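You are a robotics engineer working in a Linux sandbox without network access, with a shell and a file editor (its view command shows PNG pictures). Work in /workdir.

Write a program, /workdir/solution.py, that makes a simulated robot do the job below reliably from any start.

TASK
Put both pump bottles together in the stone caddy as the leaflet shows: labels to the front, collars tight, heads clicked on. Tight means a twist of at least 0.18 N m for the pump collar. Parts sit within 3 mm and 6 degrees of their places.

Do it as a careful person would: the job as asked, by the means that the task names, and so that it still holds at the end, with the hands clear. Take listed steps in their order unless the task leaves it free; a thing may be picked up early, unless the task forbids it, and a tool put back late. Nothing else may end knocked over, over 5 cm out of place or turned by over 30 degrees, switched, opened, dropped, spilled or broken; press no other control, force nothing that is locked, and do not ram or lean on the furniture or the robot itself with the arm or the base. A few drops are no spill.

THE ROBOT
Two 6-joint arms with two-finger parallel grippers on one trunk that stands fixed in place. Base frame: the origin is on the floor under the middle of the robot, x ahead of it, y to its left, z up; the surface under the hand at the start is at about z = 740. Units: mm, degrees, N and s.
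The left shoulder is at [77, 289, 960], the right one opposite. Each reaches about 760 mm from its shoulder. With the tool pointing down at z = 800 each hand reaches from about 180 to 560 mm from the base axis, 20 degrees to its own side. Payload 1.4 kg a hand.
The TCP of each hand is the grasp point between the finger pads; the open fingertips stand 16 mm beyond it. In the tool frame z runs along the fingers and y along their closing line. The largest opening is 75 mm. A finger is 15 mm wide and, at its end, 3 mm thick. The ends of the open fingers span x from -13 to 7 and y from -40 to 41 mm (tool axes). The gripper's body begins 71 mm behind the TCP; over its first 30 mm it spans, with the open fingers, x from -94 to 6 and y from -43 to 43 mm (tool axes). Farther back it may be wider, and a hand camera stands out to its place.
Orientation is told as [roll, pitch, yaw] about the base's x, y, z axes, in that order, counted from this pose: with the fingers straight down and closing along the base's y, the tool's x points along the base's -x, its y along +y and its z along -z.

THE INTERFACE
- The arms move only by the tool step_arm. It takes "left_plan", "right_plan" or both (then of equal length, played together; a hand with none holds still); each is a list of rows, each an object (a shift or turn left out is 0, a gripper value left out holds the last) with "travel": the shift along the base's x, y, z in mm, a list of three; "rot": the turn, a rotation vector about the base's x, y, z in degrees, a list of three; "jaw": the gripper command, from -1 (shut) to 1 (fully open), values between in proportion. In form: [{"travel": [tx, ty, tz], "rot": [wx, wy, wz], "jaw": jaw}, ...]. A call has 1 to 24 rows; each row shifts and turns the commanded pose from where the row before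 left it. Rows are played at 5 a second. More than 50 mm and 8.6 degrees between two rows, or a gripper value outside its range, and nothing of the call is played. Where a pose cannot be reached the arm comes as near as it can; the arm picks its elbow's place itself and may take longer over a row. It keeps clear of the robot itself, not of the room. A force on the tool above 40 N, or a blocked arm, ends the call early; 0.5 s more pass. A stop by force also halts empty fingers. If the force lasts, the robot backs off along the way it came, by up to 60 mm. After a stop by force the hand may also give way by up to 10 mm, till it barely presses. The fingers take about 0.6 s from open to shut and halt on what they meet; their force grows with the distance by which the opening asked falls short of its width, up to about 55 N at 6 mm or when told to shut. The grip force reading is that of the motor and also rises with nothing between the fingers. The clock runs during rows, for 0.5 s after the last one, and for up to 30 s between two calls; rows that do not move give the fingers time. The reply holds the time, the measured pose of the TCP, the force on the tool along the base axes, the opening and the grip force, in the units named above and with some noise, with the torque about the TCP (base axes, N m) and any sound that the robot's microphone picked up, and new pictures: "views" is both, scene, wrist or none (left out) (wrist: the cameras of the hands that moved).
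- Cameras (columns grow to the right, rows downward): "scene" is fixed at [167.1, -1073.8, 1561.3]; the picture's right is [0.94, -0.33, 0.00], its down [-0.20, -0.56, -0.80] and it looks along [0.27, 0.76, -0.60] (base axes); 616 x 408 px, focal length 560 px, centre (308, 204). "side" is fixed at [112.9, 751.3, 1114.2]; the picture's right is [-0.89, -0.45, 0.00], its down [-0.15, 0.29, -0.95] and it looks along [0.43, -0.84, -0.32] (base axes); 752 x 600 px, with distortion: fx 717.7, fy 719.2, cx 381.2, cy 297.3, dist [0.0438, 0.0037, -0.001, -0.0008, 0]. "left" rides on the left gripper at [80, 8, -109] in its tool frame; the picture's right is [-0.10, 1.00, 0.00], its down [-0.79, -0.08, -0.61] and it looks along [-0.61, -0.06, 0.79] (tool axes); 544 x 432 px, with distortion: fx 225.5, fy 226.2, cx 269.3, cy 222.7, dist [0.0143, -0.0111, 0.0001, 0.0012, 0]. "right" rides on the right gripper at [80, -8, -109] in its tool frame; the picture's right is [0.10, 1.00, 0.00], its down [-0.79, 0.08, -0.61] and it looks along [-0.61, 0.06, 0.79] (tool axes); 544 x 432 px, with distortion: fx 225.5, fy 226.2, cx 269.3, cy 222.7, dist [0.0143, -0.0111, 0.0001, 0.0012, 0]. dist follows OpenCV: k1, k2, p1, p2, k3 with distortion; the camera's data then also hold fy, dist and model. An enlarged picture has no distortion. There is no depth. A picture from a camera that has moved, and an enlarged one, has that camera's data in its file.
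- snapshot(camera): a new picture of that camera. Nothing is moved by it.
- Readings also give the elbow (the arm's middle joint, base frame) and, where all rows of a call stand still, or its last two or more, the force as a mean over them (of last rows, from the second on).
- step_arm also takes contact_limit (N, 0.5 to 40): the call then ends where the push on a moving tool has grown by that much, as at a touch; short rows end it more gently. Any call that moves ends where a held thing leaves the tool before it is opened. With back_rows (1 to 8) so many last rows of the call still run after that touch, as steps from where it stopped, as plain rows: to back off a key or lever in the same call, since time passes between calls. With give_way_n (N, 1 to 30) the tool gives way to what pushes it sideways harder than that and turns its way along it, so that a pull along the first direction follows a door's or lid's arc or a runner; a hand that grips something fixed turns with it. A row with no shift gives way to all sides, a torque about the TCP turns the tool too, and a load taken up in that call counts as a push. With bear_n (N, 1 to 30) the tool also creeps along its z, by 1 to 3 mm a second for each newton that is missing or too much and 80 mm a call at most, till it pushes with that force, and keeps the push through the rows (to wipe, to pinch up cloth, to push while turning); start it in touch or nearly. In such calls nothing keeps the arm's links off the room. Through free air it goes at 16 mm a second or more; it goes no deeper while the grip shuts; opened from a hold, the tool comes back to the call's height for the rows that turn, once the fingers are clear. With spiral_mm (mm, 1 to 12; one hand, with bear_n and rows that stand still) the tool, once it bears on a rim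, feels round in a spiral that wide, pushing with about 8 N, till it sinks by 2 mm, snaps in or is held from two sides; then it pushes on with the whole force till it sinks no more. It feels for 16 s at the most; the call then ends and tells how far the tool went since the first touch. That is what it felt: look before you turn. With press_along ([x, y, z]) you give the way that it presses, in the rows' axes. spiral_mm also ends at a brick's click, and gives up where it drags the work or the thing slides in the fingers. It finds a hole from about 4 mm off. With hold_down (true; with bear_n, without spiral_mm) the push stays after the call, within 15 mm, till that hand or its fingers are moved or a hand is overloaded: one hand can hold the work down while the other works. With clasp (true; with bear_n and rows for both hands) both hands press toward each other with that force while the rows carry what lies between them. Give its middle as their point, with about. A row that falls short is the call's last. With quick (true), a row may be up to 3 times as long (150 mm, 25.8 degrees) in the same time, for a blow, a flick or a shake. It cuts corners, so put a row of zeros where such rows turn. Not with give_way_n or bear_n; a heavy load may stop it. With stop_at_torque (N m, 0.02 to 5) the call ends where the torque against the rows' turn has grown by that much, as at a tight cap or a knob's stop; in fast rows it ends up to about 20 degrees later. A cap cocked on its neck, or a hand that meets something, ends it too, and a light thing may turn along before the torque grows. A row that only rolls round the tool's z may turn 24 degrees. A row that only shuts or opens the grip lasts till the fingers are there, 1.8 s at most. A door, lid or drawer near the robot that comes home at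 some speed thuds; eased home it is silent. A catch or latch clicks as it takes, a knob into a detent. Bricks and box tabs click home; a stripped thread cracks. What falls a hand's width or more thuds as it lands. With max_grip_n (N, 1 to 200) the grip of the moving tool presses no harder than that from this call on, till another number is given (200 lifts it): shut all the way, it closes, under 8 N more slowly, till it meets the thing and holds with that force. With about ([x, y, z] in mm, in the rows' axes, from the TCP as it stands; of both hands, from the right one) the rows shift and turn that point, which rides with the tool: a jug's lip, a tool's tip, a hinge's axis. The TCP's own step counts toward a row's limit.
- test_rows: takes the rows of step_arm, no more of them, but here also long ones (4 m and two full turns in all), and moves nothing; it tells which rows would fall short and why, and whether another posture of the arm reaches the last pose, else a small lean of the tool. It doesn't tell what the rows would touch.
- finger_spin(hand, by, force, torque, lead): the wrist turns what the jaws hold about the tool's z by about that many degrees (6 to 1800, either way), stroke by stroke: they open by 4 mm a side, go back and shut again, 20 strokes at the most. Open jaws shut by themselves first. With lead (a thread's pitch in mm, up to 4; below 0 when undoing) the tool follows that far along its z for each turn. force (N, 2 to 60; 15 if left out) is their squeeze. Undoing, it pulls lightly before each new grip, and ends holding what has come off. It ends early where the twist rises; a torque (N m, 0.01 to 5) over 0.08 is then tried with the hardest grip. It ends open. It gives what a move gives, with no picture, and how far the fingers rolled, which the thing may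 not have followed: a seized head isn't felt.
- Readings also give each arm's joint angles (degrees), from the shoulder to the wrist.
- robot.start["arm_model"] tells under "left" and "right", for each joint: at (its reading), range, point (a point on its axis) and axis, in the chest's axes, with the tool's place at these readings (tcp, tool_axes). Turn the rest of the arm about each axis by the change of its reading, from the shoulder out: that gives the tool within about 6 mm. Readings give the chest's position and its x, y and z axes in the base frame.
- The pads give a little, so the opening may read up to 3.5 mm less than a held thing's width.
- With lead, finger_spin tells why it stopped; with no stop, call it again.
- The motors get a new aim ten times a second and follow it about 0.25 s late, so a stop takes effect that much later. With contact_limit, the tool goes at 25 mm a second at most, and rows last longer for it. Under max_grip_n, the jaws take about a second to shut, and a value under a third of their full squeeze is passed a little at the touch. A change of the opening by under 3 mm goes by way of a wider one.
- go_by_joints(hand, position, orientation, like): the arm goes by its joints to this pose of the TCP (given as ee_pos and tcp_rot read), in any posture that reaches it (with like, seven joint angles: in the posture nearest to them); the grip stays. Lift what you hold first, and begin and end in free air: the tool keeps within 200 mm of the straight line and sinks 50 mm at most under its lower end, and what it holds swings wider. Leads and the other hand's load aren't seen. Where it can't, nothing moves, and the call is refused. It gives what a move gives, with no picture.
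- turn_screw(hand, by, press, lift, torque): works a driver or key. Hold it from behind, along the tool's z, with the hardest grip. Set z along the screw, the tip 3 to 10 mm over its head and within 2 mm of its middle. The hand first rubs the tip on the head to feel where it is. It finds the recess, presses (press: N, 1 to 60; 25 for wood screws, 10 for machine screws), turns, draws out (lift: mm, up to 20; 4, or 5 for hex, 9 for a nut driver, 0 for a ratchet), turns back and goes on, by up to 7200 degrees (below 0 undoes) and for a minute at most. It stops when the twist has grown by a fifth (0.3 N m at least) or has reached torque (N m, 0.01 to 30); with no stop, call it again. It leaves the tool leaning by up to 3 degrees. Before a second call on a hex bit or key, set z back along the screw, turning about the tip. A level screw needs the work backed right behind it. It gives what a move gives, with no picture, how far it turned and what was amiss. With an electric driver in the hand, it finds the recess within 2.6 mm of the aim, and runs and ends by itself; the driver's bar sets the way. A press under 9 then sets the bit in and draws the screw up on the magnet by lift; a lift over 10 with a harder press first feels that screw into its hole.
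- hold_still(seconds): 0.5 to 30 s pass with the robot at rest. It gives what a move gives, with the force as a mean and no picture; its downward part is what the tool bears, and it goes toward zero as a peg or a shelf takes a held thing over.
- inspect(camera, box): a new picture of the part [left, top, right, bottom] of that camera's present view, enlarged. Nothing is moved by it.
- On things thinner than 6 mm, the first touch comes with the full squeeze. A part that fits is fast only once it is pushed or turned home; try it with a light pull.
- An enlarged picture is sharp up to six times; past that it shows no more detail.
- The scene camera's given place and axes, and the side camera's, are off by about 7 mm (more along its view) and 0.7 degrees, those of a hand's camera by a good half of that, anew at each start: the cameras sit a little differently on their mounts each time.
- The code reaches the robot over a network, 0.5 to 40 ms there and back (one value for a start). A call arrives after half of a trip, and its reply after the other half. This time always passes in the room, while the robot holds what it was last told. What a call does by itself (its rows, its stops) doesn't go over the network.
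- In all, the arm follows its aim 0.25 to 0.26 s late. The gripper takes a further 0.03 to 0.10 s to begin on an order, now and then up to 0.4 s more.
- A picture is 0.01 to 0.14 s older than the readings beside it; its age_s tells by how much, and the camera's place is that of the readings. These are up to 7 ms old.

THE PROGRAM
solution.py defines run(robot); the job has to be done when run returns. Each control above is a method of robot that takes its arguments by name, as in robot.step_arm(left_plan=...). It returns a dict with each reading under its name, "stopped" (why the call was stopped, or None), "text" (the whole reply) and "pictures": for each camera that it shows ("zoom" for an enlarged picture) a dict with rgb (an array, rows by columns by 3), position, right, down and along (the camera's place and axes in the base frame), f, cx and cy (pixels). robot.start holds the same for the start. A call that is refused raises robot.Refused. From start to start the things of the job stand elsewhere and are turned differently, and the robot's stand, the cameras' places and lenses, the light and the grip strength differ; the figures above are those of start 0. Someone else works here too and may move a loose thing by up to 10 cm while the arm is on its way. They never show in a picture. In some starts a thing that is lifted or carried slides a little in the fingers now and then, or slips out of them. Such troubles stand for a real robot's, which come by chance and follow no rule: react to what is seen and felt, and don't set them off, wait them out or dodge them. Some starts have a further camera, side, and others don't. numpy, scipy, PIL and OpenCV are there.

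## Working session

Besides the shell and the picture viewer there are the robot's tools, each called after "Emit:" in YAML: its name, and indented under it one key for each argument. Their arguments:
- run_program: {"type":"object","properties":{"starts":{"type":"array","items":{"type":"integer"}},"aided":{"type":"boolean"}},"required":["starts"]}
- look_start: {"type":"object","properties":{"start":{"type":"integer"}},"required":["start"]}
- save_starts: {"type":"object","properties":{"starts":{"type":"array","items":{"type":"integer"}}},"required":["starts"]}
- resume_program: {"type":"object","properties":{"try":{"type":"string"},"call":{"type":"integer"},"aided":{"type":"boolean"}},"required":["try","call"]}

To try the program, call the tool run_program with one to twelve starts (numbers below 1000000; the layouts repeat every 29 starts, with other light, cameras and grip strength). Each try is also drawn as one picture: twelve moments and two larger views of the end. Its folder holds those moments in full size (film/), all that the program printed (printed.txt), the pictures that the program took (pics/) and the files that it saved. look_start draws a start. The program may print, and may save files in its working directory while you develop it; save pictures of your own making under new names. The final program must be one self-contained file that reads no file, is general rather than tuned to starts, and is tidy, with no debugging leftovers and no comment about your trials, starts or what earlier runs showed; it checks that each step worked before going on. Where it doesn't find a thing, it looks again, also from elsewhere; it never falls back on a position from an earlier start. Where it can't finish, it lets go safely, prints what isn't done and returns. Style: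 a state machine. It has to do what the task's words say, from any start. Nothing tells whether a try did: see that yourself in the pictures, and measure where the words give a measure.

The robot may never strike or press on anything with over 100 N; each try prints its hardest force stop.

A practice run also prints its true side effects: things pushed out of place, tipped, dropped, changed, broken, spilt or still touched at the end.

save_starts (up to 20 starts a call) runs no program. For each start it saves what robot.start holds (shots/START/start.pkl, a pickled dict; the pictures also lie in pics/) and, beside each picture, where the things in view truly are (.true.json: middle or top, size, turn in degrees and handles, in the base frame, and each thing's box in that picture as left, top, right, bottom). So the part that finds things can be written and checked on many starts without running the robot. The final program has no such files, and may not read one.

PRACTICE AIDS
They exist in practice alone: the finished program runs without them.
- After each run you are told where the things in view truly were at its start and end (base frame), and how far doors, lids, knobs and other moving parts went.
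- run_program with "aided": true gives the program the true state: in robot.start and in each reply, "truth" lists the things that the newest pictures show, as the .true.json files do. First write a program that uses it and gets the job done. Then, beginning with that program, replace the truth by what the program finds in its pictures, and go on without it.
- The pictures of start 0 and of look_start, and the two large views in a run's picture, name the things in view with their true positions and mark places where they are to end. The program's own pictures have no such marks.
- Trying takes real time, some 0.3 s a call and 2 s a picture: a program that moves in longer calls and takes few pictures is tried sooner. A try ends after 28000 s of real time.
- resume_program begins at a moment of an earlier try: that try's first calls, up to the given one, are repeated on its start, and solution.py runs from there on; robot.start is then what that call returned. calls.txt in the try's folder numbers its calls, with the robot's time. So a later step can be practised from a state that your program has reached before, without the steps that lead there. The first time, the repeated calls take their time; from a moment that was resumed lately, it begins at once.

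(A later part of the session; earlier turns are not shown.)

View /workdir/runs/029_start25/film.png

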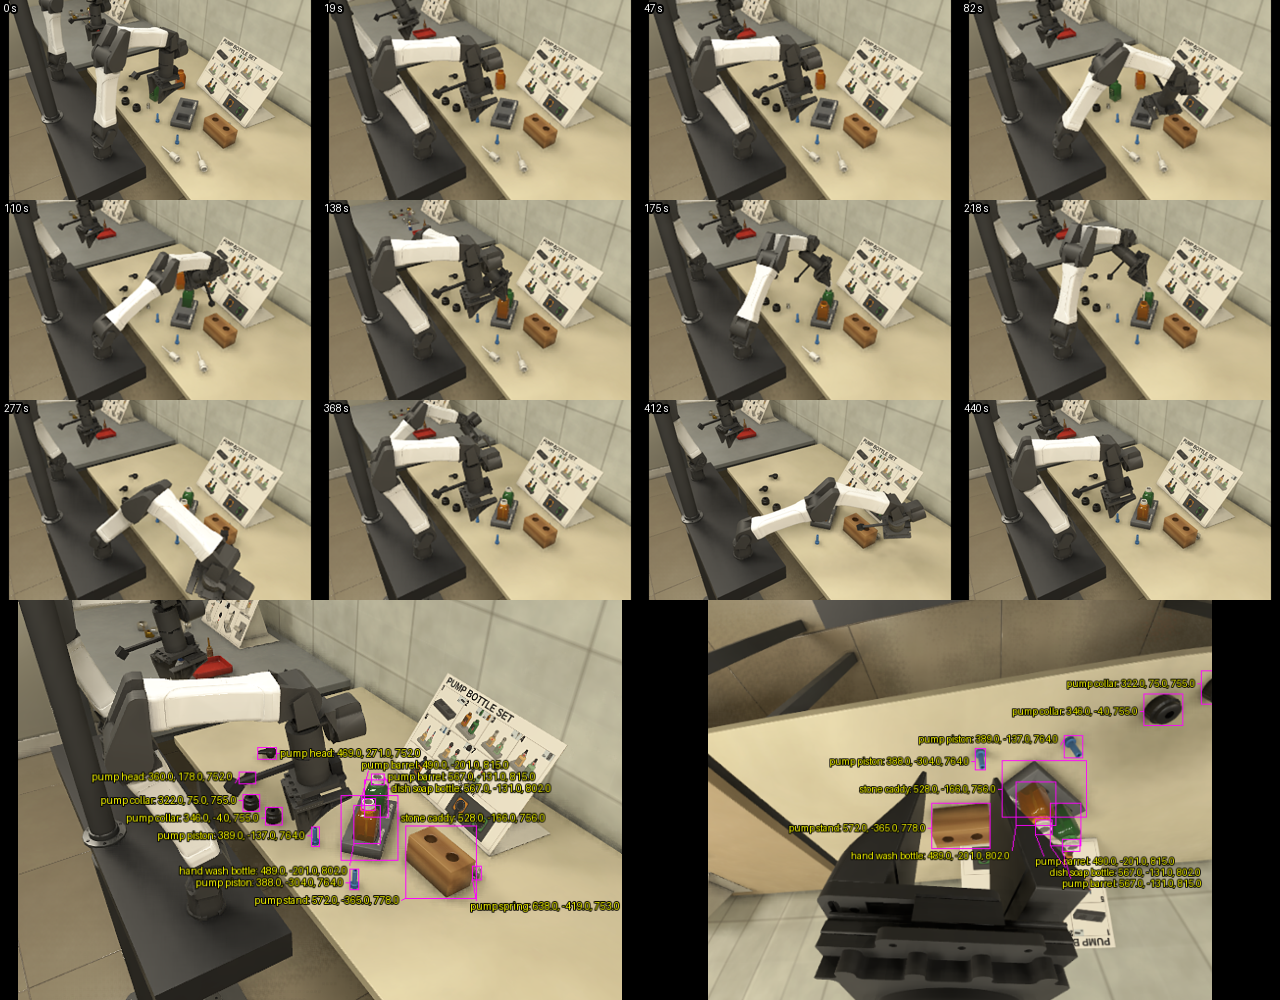

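```bash
cd /workdir; wc -l src/*.py; cat src/50_rig.py
```

```text
   112 src/00_head.py
   223 src/10_shapes.py
   251 src/20_vision.py
    98 src/30_arm.py
   243 src/40_belief.py
   130 src/45_scene.py
   281 src/50_rig.py
   306 src/55_plan.py
   238 src/60_find.py
   528 src/70_job.py
  2410 total
# ---------------------------------------------------------------------------- moving and looking

ROW_TRAVEL, ROW_TURN, MAX_ROWS = 45.0, 8.2, 24
GREATEST_LAG = 11.0


class Setback(Exception):
    """A step did not go as planned."""


class Rig:
    """Talks to the robot, and keeps the scene up to date with its replies."""

    def __init__(self, robot, scene):
        self.robot, self.scene, self.reply = robot, scene, robot.start

    def take(self, reply):
        self.reply = reply
        for arm in self.scene.arms:
            arm.follow(arm.reading(reply))
            arm.gap = reply[arm.name + "_finger_gap"]

    def play(self, arm, rows, **options):
        """Plays the rows; returns why they were stopped, or None."""
        for first in range(0, len(rows), MAX_ROWS):
            self.take(self.robot.step_arm(**{arm.name + "_plan": rows[first:first + MAX_ROWS]}, **options))
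            if self.reply["stopped"]:
                arm.aim = arm.joints
                break
        return self.reply["stopped"]

    def relax(self, arm):
        """Aims the arm at where it stands, so that it no longer strains against anything."""
        joints = arm.joints.clip(LOWEST + 1, HIGHEST - 1)
        tool = arm.shoulder @ forward(joints) @ inv(TOOL_DOWN)
        with contextlib.suppress(self.robot.Refused):
            self.take(self.robot.go_by_joints(
                hand=arm.name, position=tool[:3, 3].tolist(), like=list(self.reply[arm.name + "_joint angles"]),
                orientation=Rotation.from_matrix(tool[:3, :3]).as_euler("xyz", degrees=True).tolist()))
            arm.aim = joints

    @staticmethod
    def rows(postures, pace):
        """Rows along straight lines in joint space, starting and ending gently."""
        postures = np.array(postures)
        knots = np.arange(len(postures))

        def steps(at):
            tools = forward(np.stack([np.interp(at, knots, joint) for joint in postures.T], 1))
            return np.diff(tools[:, :3, 3], axis=0), rotvec(tools[1:] @ inv(tools[:-1]))

        fine = np.linspace(0, knots[-1], 20 * knots[-1] + 1)
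        travel, turn = steps(fine)
        time = np.r_[0, np.maximum(norm(travel, axis=1) / ROW_TRAVEL, norm(turn, axis=1) / ROW_TURN).cumsum()] / pace
        shares = np.ones(1) if time[-1] < 0.5 else np.r_[0.5, np.ones(math.ceil(time[-1]) - 1), 0.5]
        travel, turn = steps(np.interp(np.r_[0, shares.cumsum()] / shares.sum() * time[-1], time, fine))
        return [{"travel": a.tolist(), "rot": b.tolist()} for a, b in zip(travel, turn)]

    def drive(self, arm, postures, pace=1.0, gap=None, touching=False, **options):
        """Moves the aim through the postures. In free air, where the arm comes to rest shows where it is aiming."""
        rows = self.rows([arm.aim, *postures], pace)
        if gap is not None:
            rows[0]["jaw"] = self.jaw(gap)
        arm.aim = postures[-1]
        stopped = self.play(arm, rows, **options)
        if stopped and not (touching and options):
            raise Setback(f"the {arm.name} arm was stopped: {stopped}")
        if arm.lag() > GREATEST_LAG and not touching:
            raise Setback(f"the {arm.name} hand was held back")
        if "out of reach" in self.reply["text"]:
            self.relax(arm)
        elif not touching:
            arm.aim = arm.aim + 0.4 * (arm.joints - arm.aim)
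        return stopped

    def trace(self, arm, tools, force):
        """Moves the aim through tool poses that lie close together, one in each row, bearing down more and more."""
        postures = np.vstack([arm.aim, arm.joints_for(np.array(tools))])
        postures += np.linspace(0, yielding(arm.joints, -force, apply(inv(arm.base.pose), arm.held.middle)), len(postures))
        arm.aim = postures[-1]
        stopped = self.play(arm, [row for pair in zip(postures, postures[1:]) for row in self.rows(pair, 1.0)])
        if stopped:
            raise Setback(f"the {arm.name} arm was stopped: {stopped}")

    def push(self, arm, joints, force, point):
        """Aims so far past a posture that the hand pushes upwards with this force at the point, and in no other way."""
        self.drive(arm, [joints + yielding(joints, force, apply(inv(arm.base.pose), point))], 0.1, touching=True)

    @staticmethod
    def line(arm, goal):
        """Postures that take the tool straight to the goal."""
        start = arm.tool_at(arm.aim)
        step = unscrew(inv(start) @ goal)
        parts = np.linspace(0, 1, 2 + int(norm(step) / 12))[1:]
        return arm.joints_for(np.array([start @ screw(part * step) for part in parts]))

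    def glide(self, arm, goal, pace=0.35, **options):
        postures = self.line(arm, goal)
        if arm.leeway(postures).min() < -2:
            raise Setback(f"the {arm.name} arm does not reach")
        return self.drive(arm, postures, pace, **options)

    def settle(self, arm, goal, tries=4):
        """Glides to the goal, and makes up for what the joints' friction holds back."""
        for _ in range(tries):
            if norm(unscrew(inv(arm.tool.pose) @ goal)) > 1.0:
                self.glide(arm, goal)

    def rise(self, arm, height, pace=0.4):
        """Upwards into free air, as far as the arm reaches."""
        postures = self.line(arm, aloft(arm.tool.pose, height))
        postures = postures[np.minimum.accumulate(arm.leeway(postures)) > min(-0.5, arm.leeway(arm.joints))]
        if len(postures):
            self.drive(arm, postures, pace, touching=True)
            if arm.lag() > GREATEST_LAG:
                self.relax(arm)
            arm.aim = arm.joints

    @staticmethod
    def jaw(gap):
        return float(np.clip(2 * gap / FULL_GAP - 1, -1, 1))

    def grip(self, arm, force):
        self.play(arm, [{"jaw": -1.0}], max_grip_n=force)
        arm.squeezing = True

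    def open(self, arm, gap):
        self.play(arm, [{"jaw": self.jaw(gap)}])
        arm.squeezing = False

    def picture(self, camera, points=None, margin=0.0):
        """A new picture, enlarged around the points if any are given; None if they are out of view."""
        if points is None:
            data = self.robot.snapshot(camera=camera.name)["pictures"][camera.name]
        else:
            local = apply(inv(camera.pose), points)
            local = local[local[:, 2] > 30]
            if not len(local):
                return None
            pixels = camera.f * local[:, :2] / local[:, 2:] + camera.centre
            low, high = np.maximum(pixels.min(0), 0), np.minimum(pixels.max(0), camera.size)
            if (high <= low).any():
                return None
            wanted = high - low + 2 * margin * camera.f / local[:, 2].mean()
            size = camera.size * np.clip((wanted / camera.size).max(), 1 / 6, 1)
            corner = np.clip((low + high - size) / 2, 0, camera.size - size)
            frame = np.round(np.r_[corner, corner + size]).astype(int).tolist()
            data = self.robot.inspect(camera=camera.name, box=frame)["pictures"]["zoom"]
        for arm in self.scene.arms:
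            if camera is arm.camera:
                arm.follow(camera_pose(data) @ inv(arm.mount))
        return Picture(camera, data)


def verdict(verdicts):
    """True if any picture shows the thing, else False if any shows that it is not there, else None."""
    return max(verdicts, key=[None, False, True].index, default=None)


class Eyes:
    """Measures where things are whose place is roughly known."""

    def __init__(self, rig, scene):
        self.rig, self.scene, self.belief = rig, scene, scene.belief

    def fit(self, picture, frame, shape, hidden):
        placed = self.belief.between(picture.camera, frame)[0]
        middle = apply(placed, shape.middle)
        along_view = carried(inv(pose(swing(UP, middle), middle)) @ placed)
        across, deep = 0.1 + 0.0002 * norm(middle), 0.006 * norm(middle)
        floor = along_view @ variances((across, across, deep, 0.5, 0.5, 0.2)) @ along_view.T
        fit = Fit(picture, shape, placed, self.belief.spread(picture.camera, frame) + floor, hidden).best()
        fit.absorb = lambda: self.belief.absorb(picture.camera, frame, fit.step, fit.information, floor)
        return fit

    def find_fingers(self, arm, picture):
        """Learns how the camera sits on its hand from the outline of the fingers."""
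        shape = Shape(finger_pieces(-1, arm.gap) + finger_pieces(1, arm.gap), DARK)
        mount = arm.camera.local
        fit = self.fit(picture, arm.tool, shape, lambda points: GRIPPER_SHAPE.hides(mount[:3, 3], apply(mount, points)))
        if fit.match > 0.55:
            fit.absorb()
        return fit.match > 0.55

    def trial(self, picture, thing):
        return self.fit(picture, thing, thing.shape, self.scene.occlusion(picture.camera, thing.kind, thing.middle, [thing]))

    def sight(self, picture, thing):
        """True if the thing is seen about where it should be, False if it is not, None if the picture does not tell."""
        fit = self.trial(picture, thing)
        if fit.share < 0.2:
            if fit.share > 0.08 and fit.match > 0.8 and fit.surprise < 6 and self.doubt(picture.camera, thing) < 2:
                fit.absorb()
            return None
        if fit.match < 0.45 or fit.surprise > 30:
            return False
        if fit.match < thing.shape.sure:
            return None
        fit.absorb()
        return True

    def doubt(self, camera, thing):
        """The greatest standard deviation of the thing's middle across the camera's line of sight."""
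        sight = apply(inv(thing.pose), camera.pose[:3, 3]) - thing.shape.middle
        carry = carried(pose(swing(UP, sight), thing.shape.middle))[:2]
        return math.sqrt(np.linalg.eigvalsh(carry @ self.belief.spread(camera, thing) @ carry.T)[-1])

    def in_view(self, camera, thing):
        """The points of the thing's outline that the camera should see, and their share of the whole."""
        placed = inv(camera.pose) @ thing.pose
        points, _, outer = thing.shape.contour(inv(placed)[:3, 3], 80)
        local = apply(placed, points[outer])
        pixels = camera.f * local[:, :2] / np.maximum(local[:, 2:], 1) + camera.centre
        seen = (local[:, 2] > 30) & (pixels > 0).all(1) & (pixels < camera.size).all(1)
        seen[seen] = ~self.scene.occlusion(camera, thing.kind, thing.middle, [thing])(local[seen])
        return apply(camera.pose, local[seen]), seen.sum() / max(len(seen), 1)

    def close_up(self, camera, things, least=0.15):
        """An enlarged picture of those of the things of which enough is in view, or None."""
        views = [(thing, *self.in_view(camera, thing)) for thing in things]
        shown = [(thing, points) for thing, points, share in views if share > least]
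        if not shown:
            return None
        return self.rig.picture(camera, np.vstack([points for _, points in shown]),
                                5 + 3 * max(self.doubt(camera, thing) for thing, _ in shown))

    def look(self, camera, *things, also=()):
        """One enlarged picture of the things, with a verdict on each; the others are measured if they show."""
        picture = self.close_up(camera, things)
        if not picture:
            return [None] * len(things)
        for thing in also:
            self.sight(picture, thing)
        return [self.sight(picture, thing) for thing in things]

    def gauge(self, cameras, thing, socket, heights, guides):
        """Puts a part at that of the heights in the socket at which it is seen best, and gives the verdict on it.

        The first height is the one that is expected. The guides are things nearby that show where the socket is.
        """
        turn = spin(Z, heading((inv(socket.pose) @ thing.pose)[:3, X]))
        span = np.vstack([apply(socket.pose @ shift(z=z), thing.shape.points) for z in heights])
        span = span[span[:, 2] > span[:, 2].max() - 130]
        pictures = list(filter(None, (self.rig.picture(camera, span, 10) for camera in cameras)))
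        for picture, guide in itertools.product(pictures, guides):
            self.sight(picture, guide)

        def evidence(height):
            thing.put(socket, shift(z=height) @ turn, (0.7, 0.7, 1.3, 1.5, 1.5, 3))
            fits = [self.trial(picture, thing) for picture in pictures]
            return 0.2 * (height == heights[0]) + sum(fit.match - thing.shape.sure + 0.05 - 0.01 * fit.surprise
                                                      for fit in fits if fit.share > 0.2)

        if evidence(heights[0]) < 0.6:
            evidence(max(heights, key=evidence))
        return verdict([self.sight(picture, thing) for picture in pictures])

    def find_held(self, arm):
        """Measures how the held thing sits in the fingers, where it may have slid or swung; False if it is not found."""
        thing, pad = arm.held, shift(*PAD)
        thing.loosen((1.5, 0.3, 1.5, 0.5, 4, 0.5), arm.tool.pose @ pad)
        seen = self.look(arm.camera, thing)[0]
        if seen:
            return True
        thing.loosen((5, 1, 5, 4, 8, 4), arm.tool.pose @ pad)
        believed = thing.local
        swung = {degrees: pad @ spin(Y, degrees) @ inv(pad) @ believed for degrees in range(-105, 106, 15)}
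        picture = self.rig.picture(arm.camera, np.vstack([apply(arm.tool.pose @ local, thing.shape.points)
                                                          for local in swung.values()]), 10)

        def match(degrees):
            thing.local = swung[degrees]
            fit = self.trial(picture, thing)
            return fit.match * min(fit.share / 0.4, 1) - abs(degrees) / 1000 - 0.1 * bool(degrees)

        if picture and match(max(swung, key=match)) > 0.6 and self.sight(picture, thing):
            return True
        thing.local = believed
        return seen is None
```

```bash
cd /workdir; cat src/20_vision.py src/45_scene.py
```

```text
# ---------------------------------------------------------------------------- pictures

PIXEL_CENTRE = 0.5
BLACK_LEVEL = 12.0
CONTOUR_POINTS = 260


def camera_pose(data):
    return pose(Rotation.from_matrix(np.c_[data["right"], data["down"], data["along"]]).as_matrix(), data["position"])


def morph(image, operation, size):
    kernel = cv2.getStructuringElement(cv2.MORPH_ELLIPSE, (max(int(size) | 1, 3),) * 2)
    if image.dtype == bool:
        return cv2.morphologyEx(image.astype(np.uint8), operation, kernel) > 0
    return cv2.morphologyEx(image, operation, kernel)


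class Picture:
    """An undistorted picture, with the camera that took it."""

    def __init__(self, camera, data):
        self.camera, self.rgb = camera, np.ascontiguousarray(data["rgb"], np.uint8)
        self.f, self.centre = data["f"], np.array([data["cx"], data["cy"]]) - PIXEL_CENTRE
        self.size = np.array(self.rgb.shape[1::-1])
        if data.get("dist") is not None:
            given = np.array([[self.f, 0, self.centre[0]], [0, data["fy"], self.centre[1]], [0, 0, 1]])
            ideal = given.copy()
            ideal[1, 1] = self.f
            maps = cv2.initUndistortRectifyMap(given, np.asarray(data["dist"], float), None, ideal,
                                               self.rgb.shape[1::-1], cv2.CV_32FC1)
            self.rgb = cv2.remap(self.rgb, *maps, cv2.INTER_CUBIC, borderMode=cv2.BORDER_REPLICATE)
        self.smooth = cv2.GaussianBlur(self.rgb.astype(np.float32), (0, 0), 0.7)

    def pixels(self, local):
        return self.f * local[..., :2] / np.maximum(local[..., 2:], 1) + self.centre

    def project(self, points):
        return self.pixels(apply(inv(self.camera.pose), points))

    def on_level(self, pixels, z):
        """Where the rays through these pixels meet the level plane at height z."""
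        eye = self.camera.pose
        flat = (np.asarray(pixels, float) - self.centre) / self.f
        rays = unit(np.concatenate([flat, np.ones_like(flat[..., :1])], -1)) @ eye[:3, :3].T
        return eye[:3, 3] + rays * (z - eye[2, 3]) / np.minimum(rays[..., 2:], -0.02)

    def holds(self, pixels, border=3):
        return ((pixels > border) & (pixels < self.size - 1 - border)).all(-1)

    def sample(self, pixels):
        pixels = pixels.astype(np.float32)
        return cv2.remap(self.smooth, pixels[..., 0], pixels[..., 1], cv2.INTER_LINEAR,
                         borderMode=cv2.BORDER_REPLICATE)

    def showing(self, image):
        other = copy.copy(self)
        other.smooth = image
        return other

    def reduced(self, factor):
        other = self.showing(cv2.resize(self.smooth, None, fx=factor, fy=factor, interpolation=cv2.INTER_AREA))
        other.f, other.centre = self.f * factor, (self.centre + PIXEL_CENTRE) * factor - PIXEL_CENTRE
        other.size = np.array(other.smooth.shape[1::-1])
        return other

    def adopt(self, other, mask):
        """A mask of another picture from the same place, as it lies in this one."""
        scale = self.f / other.f
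        return cv2.warpAffine(mask.astype(np.uint8), np.c_[scale * np.eye(2), self.centre - scale * other.centre],
                              self.smooth.shape[1::-1]) > 0

    def scale_at(self, point):
        """Pixels per mm."""
        return self.f / max(apply(inv(self.camera.pose), point)[2], 40)

    def silhouette(self, shape, placed, grow=0.0):
        mask = np.zeros(self.smooth.shape[:2], np.uint8)
        seen = inv(self.camera.pose) @ placed
        for solid in shape.solids:
            local = apply(seen, solid.points)
            if local[:, 2].min() > 5:
                corners = cv2.convexHull((16 * self.pixels(local)).astype(np.int32))
                cv2.fillConvexPoly(mask, corners, 1, shift=4)
                if grow:
                    cv2.polylines(mask, [corners], True, 1, math.ceil(2 * grow * self.f / local[:, 2].mean()), shift=4)
        return mask > 0

    def tones(self, bare):
        """Masks of the colours that stand out from the bare table, and the lightness against it."""
        logs = np.log(self.smooth + BLACK_LEVEL)
        logs -= np.median(logs[bare], axis=0)
        red, blue, light = logs[..., 0] - logs[..., 1], logs[..., 2] - logs[..., 1], logs.mean(2)
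        tones = {"warm": (red > 0.11) & (red - blue > 0.2), "green": (red + blue < -0.25) & (red < -0.1),
                 "blue": blue - red > 0.42}
        tones["grey"] = ((blue - red > 0.055) | (light < -0.9)) & ~np.any(list(tones.values()), axis=0)
        return tones, light

    def coils(self, scale):
        """The same view, near one where wires lie side by side and else near zero; scale is in pixels per mm."""
        shrink = min(1.0, 3.5 / scale)
        grey = cv2.resize(self.smooth.mean(2), None, fx=shrink, fy=shrink, interpolation=cv2.INTER_AREA)
        bright, dark = (morph(grey, way, 2 + 2 * scale * shrink) for way in (cv2.MORPH_CLOSE, cv2.MORPH_OPEN))
        wires = np.clip((bright - dark) / (bright + 3 * BLACK_LEVEL) / 0.15 - 0.4, 0, 1)
        return self.showing(cv2.resize(morph(wires, cv2.MORPH_CLOSE, 5.5 * scale * shrink), self.rgb.shape[1::-1]))


class Trace:
    """The contour of a shape, placed in a camera's frame, as it should appear in a picture."""

    def __init__(self, picture, shape, placed, phase, hidden, count):
        turn = spin(Z, phase)
        points, tangents, outer = shape.contour(inv(placed @ turn)[:3, 3], count)
        points, tangents = apply(turn, points), apply(turn, tangents)
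        local = apply(placed, points)
        pixels = picture.pixels(local)
        seen = picture.holds(pixels) & (local[:, 2] > 20)
        seen[seen] = ~hidden(local[seen])
        self.share = seen[outer].sum() / max(outer.sum(), 1)
        self.picture, self.shape = picture, shape
        self.pixels, self.outer = pixels[seen], outer[seen]
        planes = np.cross(tangents[seen] @ placed[:3, :3].T, local[seen])
        planes /= np.maximum(norm(planes[:, :2], axis=1, keepdims=True), 1e-9)
        self.normals = planes[:, :2]
        pull = planes * picture.f / local[seen, 2:] @ placed[:3, :3]
        self.slopes = np.c_[pull, np.cross(points[seen], pull) * DEG]

    def contrast(self, inside, outside):
        """How much the change of colour across the contour looks like this shape's edge."""
        change = 2 * (inside - outside) / (inside + outside + 2 * BLACK_LEVEL)
        size = np.sqrt((change * change) @ np.full(3, 1 / 3, np.float32))
        return np.where(self.outer[:, None], np.clip(change @ self.shape.tint, self.shape.either * size, 2 * size), size)

    def measure(self, reach):
        """The offset along each normal to the most likely edge, and that edge's contrast."""
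        steps = np.arange(-math.ceil(reach) - 2, math.ceil(reach) + 3)
        line = self.pixels[:, None] + steps[:, None] * self.normals[:, None]
        along = self.normals[:, None, ::-1] * [1.3, -1.3]
        colours = sum(self.picture.sample(line + side * along) for side in (-1.5, -0.5, 0.5, 1.5)) / 4
        slope = norm(colours[:, :-2] - colours[:, 2:], axis=2)
        before, here, after = slope[:, :-2], slope[:, 1:-1], slope[:, 2:]
        peak = 0.5 * (before - after) / np.minimum(before - 2 * here + after, -1e-6)
        offsets = steps[2:-2] + np.clip(peak, -0.5, 0.5)
        strength = self.contrast(colours[:, :-4], colours[:, 4:]) * ((here >= before) & (here >= after))
        best = np.argmax(strength / (strength + 0.3) * np.exp(-0.7 * (offsets / reach) ** 2), axis=1)
        index = np.arange(len(best))
        return offsets[index, best], strength[index, best]

    def sweep(self, blurred, shifts, stride):
        """How well the contour matches the blurred picture at each of these shifts."""
        across, along = (self.contrast(*(blurred.sample((self.pixels + side * stride * way)[:, None] + shifts) for side in (-1, 1)))
                         for way in (0.8 * self.normals, self.normals[:, ::-1] * [1.6, -1.6]))
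        return np.average(across / (across + along + 0.2), 0, np.where(self.outer, 1, 0.3))


class Fit:
    """A shape fitted to a picture, from a placement in the camera's frame and its covariance.

    step is the change to that placement and information what the picture tells about it. share is
    the part of the outline that is in view, and match the part of that on which an edge was found.
    """

    def __init__(self, picture, shape, placed, spread, hidden):
        self.picture, self.shape, self.placed, self.spread, self.hidden = picture, shape, placed, spread, hidden
        self.scale = picture.f / max(apply(placed, shape.middle)[2], 40)
        self.noise = math.hypot(0.4, shape.rough * self.scale)
        self.step, self.information, self.match, self.share, self.surprise = np.zeros(6), None, 0.0, 0.0, 0.0
        self.count, self.phase = CONTOUR_POINTS, 0.0
        self.retrace()
        self.count = int(CONTOUR_POINTS * np.clip(0.7 * CONTOUR_POINTS / (len(self.trace.outer) + 1), 1, 4))

    def best(self):
        """The best fit that is reached from the most promising starts; a middling one serves as a start itself."""
        best = self
        for start in self.starts()[:self.shape.tries] if self.retrace() else ():
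            best = max(best, copy.copy(self).refine(*start), key=Fit.merit)
            if best.match > 0.88:
                return best
        if best.match < 0.4:
            return best
        return max(best, copy.copy(best).refine(best.phase, best.step, 2 * self.shape.detail * self.scale), key=Fit.merit)

    def merit(self):
        return self.match - 0.005 * self.surprise

    def refine(self, phase, step, first):
        self.phase, self.step = phase, step
        last = max(2.0, 2.5 * self.noise)
        first = max(first, 1.5 * last)
        for reach in [first, first, *np.geomspace(first, last, 2 + int(2.2 * math.log(first / last)))]:
            if not self.retrace():
                self.match = 0.0
                break
            self.improve(reach)
        return self

    def retrace(self):
        self.trace = Trace(self.picture, self.shape, self.placed @ screw(self.step), self.phase, self.hidden, self.count)
        self.share = self.trace.share
        return self.trace.outer.sum() >= 15

    def starts(self):
        """Slides the contour to its best match, at each phase and at steps along its most doubtful warp.

        Returns for each the phase, the step and how far the points may still be off, the best first.
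        """
        middles = self.picture.pixels(np.array([apply(self.placed @ screw(step), self.shape.middle)
                                                for step in 0.1 * np.eye(7, 6)]))
        drift = 10 * (middles[:6] - middles[6]).T
        across = drift @ self.spread @ drift.T
        gain = self.spread @ drift.T @ inv(across)
        warps = (np.eye(6) - gain @ drift) @ np.linalg.cholesky(self.spread)
        _, strays, ways = np.linalg.svd(self.trace.slopes @ warps / math.sqrt(len(self.trace.outer)), full_matrices=False)
        reach, detail = 3.5 * math.sqrt(np.linalg.eigvalsh(across)[1]), self.shape.detail * self.scale
        stride = max(1.5, min(max(norm(strays), 3 * self.noise), detail), reach / 28)
        steps = np.arange(-math.ceil(reach / stride), math.ceil(reach / stride) + 1) * stride
        shifts = np.stack(np.meshgrid(steps, steps), -1).reshape(-1, 2)
        odds = (shifts @ inv(across) * shifts).sum(1)
        blurred = self.picture.showing(cv2.GaussianBlur(self.picture.smooth, (0, 0), 0.35 * stride))
        extent = min(int(4 * strays[0] / stride), 3)
        options = []
        for phase, warp in itertools.product(self.shape.phases, np.arange(-extent, extent + 1) * 3 / (extent + 0.7)):
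            self.phase, self.step = phase, warp * warps @ ways[0]
            near = odds + warp ** 2 < 13
            if self.retrace():
                values = self.trace.sweep(blurred, shifts[near], stride) * (1 - 0.006 * (odds[near] + warp ** 2))
                options.append((values.max(), phase, self.step + gain @ shifts[near][values.argmax()]))
        off = min(max(2 * stride, 2.5 * norm(strays[1:]), 0.6 * detail), 3 * detail, 40)
        return [(phase, step, off) for _, phase, step in sorted(options, key=lambda option: -option[0])]

    def improve(self, reach):
        """A robust Gauss-Newton step; the seventh unknown is how much the outline seems swollen."""
        trace = self.trace
        offsets, strength = trace.measure(reach)
        slopes = np.c_[trace.slopes, trace.outer]
        prior = np.zeros((7, 7))
        prior[:6, :6], prior[6, 6] = inv(self.spread), (0.5 * self.noise) ** -2
        trust = strength / (strength + 0.08) * np.where(trace.outer, 1, 0.4)
        trust *= self.shape.worth / math.sqrt(CONTOUR_POINTS * self.count) / max(self.noise, 0.25 * reach) ** 2
        change = np.zeros(7)
        for width in (0.9, 0.6, 0.5):
            weights = trust / (1 + ((offsets - slopes @ change) / (width * reach)) ** 2) ** 2
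            normal = slopes.T @ (slopes * weights[:, None])
            change = np.linalg.solve(normal + prior, slopes.T @ (weights * offsets) - prior[:, :6] @ self.step)
        self.step = self.step + change[:6]
        self.information = normal[:6, :6] - np.outer(normal[6, :6], normal[6, :6]) / (normal[6, 6] + prior[6, 6])
        self.found = (abs(offsets - slopes @ change) < 2 * self.noise) & (strength > 0.05)
        self.match = self.found[trace.outer].mean()
        self.surprise = self.step @ prior[:6, :6] @ self.step


# ---------------------------------------------------------------------------- the scene

BOTTLES = ("amber", "green")
PUMP_PARTS = ("barrel", "spring", "piston", "collar", "head")
DARK_KINDS = ("caddy", "collar", "head")
KIT = Counter(("leaflet", "caddy", "stand") + BOTTLES + 2 * PUMP_PARTS)
TRUNK = (np.eye(4), [Block(160, 500, 0, 0, 850)])
FINISHED_BOTTLE = BOTTLE_BLOCKS + [post(21, 96, 170)]
POCKET_FLOOR = 8.0
FULL_TRUST = 3


class Scene:
    """The arms, the cameras and the things, with what hides or blocks what."""

    def __init__(self, start):
        self.belief = belief = Belief()
        self.arms = [Arm(belief, name, start) for name in HANDS]
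        self.fixed_cameras = [Camera(belief, None, camera_pose(data), (6, 6, 12, 0.6, 0.6, 0.6), name, data)
                              for name, data in start["pictures"].items() if name in ("scene", "side")]
        self.things, self.stand_home = [], None
        self.pockets = {side: Frame(belief, None, shift(x=POCKET_X[side], z=POCKET_FLOOR), np.zeros(6))
                        for side in BOTTLES}

    def enlist(self, kind):
        self.things.append(Thing(self.belief, kind))
        return self.things[-1]

    def anchor(self):
        """Ties the pockets to the caddy, and notes where the stand belongs once it is found."""
        for pocket in self.pockets.values():
            pocket.parent = self.best("caddy") or pocket.parent
        stand = self.best("stand")
        if stand and stand.trust > 1 and not self.stand_home:
            self.stand_home = Frame(self.belief, stand, np.eye(4), np.zeros(6))
            self.stand_home.attach(None)

    def known(self, *kinds):
        """The things whose place is known, the most trusted first."""
        return sorted((thing for thing in self.things if thing.trust > 0 and (thing.kind in kinds or not kinds)),
                      key=lambda thing: -thing.trust)

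    def best(self, kind):
        return next(iter(self.known(kind)), None)

    def unread(self):
        """The things whose lettered side is not yet known."""
        return [thing for thing in self.known() if len(thing.fronts) > 1 and thing is self.best(thing.kind)]

    def loose(self, *kinds):
        return [thing for thing in self.known(*kinds or ("stand",) + BOTTLES + PUMP_PARTS) if thing.parent is None]

    def lost(self, kind):
        return [thing for thing in self.things if thing.trust <= 0 and thing.kind == kind]

    def missing(self):
        return KIT - Counter(thing.kind for thing in self.known())

    def stand_goal(self):
        """The pose to which the stand has to go back; None if it is there."""
        stand = self.best("stand")
        if not (stand and self.stand_home):
            return None
        home = self.stand_home.pose
        home = home @ spin(Z, 180 * (angle(home[:3, X], stand.pose[:3, X]) > 90))
        return home if norm(unscrew(inv(home) @ stand.pose)) > 22 else None

    def other(self, arm):
        return self.arms[arm is self.arms[0]]

    def occlusion(self, camera, kind, place, ignore):
        """A test of which points of a thing at this place, given in the camera's frame, cannot be made out.

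        A dark thing is lost in front of other dark things as well as behind them.
        """
        back = inv(camera.pose)
        middle = apply(back, place)
        dark = kind in DARK_KINDS
        covers = [(other.shape, other.pose, 1.0, dark and other.kind in DARK_KINDS)
                  for other in self.known() if other not in ignore]
        balls = np.zeros((0, 4))
        for arm in self.arms:
            covers += [(shape, placed, 1.0 if camera is arm.camera else 3.0, dark) for shape, placed in arm.outlines()]
            if camera is not arm.camera:
                covers.append((CAMERA_SHAPE, arm.tool.pose, 0.0, dark))
                balls = np.vstack([balls, place_balls(back, arm.link_balls(arm.joints))])
        near = []
        for shape, placed, grow, behind in covers:
            centre = apply(back @ placed, shape.middle)
            size = sum(math.asin(min(1, radius / norm(place))) for radius, place
                       in ((shape.radius, centre), (SHAPES[kind].radius + 20, middle)))
            if angle(centre, middle) * DEG < size:
                near.append((shape, inv(back @ placed), grow, 4 if behind else 1))

        def hidden(points):
            reach = np.clip(points @ balls[:, :3].T / (points * points).sum(1, keepdims=True), 0, 1)
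            result = (norm(reach[..., None] * points[:, None] - balls[:, :3], axis=2) < balls[:, 3]).any(1)
            for shape, into, grow, stretch in near:
                result |= shape.hides(into[:3, 3], apply(into, stretch * points), grow)
            return result

        return hidden

    def obstacles(self, ignore=()):
        return [TRUNK] + [(thing.pose, thing.blocks) for thing in self.known() if thing not in ignore]

    def lasting(self):
        """The obstacles that are there to stay, now or later."""
        reserved = [(pocket, FINISHED_BOTTLE) for pocket in self.pockets.values()] + [(self.stand_home, BLOCKS["stand"])]
        reserved += [(thing, thing.blocks) for thing in self.known("leaflet", "caddy")]
        return [TRUNK] + [(frame.pose, blocks) for frame, blocks in reserved if frame]

    @staticmethod
    def distances(balls, obstacles, table=TABLE):
        """The distance of each ball to the table or the nearest obstacle, as far as that is under 40 mm."""
        flat = balls.reshape(-1, 4)
        points, radii = np.ascontiguousarray(flat[:, :3]), flat[:, 3]
        room = points[:, 2] - table - radii
        squares = (points * points).sum(1)
        for placed, blocks in obstacles:
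            size = max(norm([b.half_x, b.half_y + abs(b.y), max(b.top, -b.foot)]) for b in blocks)
            origin = placed[:3, 3]
            near = np.flatnonzero(squares - 2 * points @ origin + origin @ origin < (size + 40 + radii) ** 2)
            if len(near):
                local = apply(inv(placed), points[near])
                for block in blocks:
                    room[near] = np.minimum(room[near], block_distance(local, block) - radii[near])
        return room.reshape(balls.shape[:-1])
```

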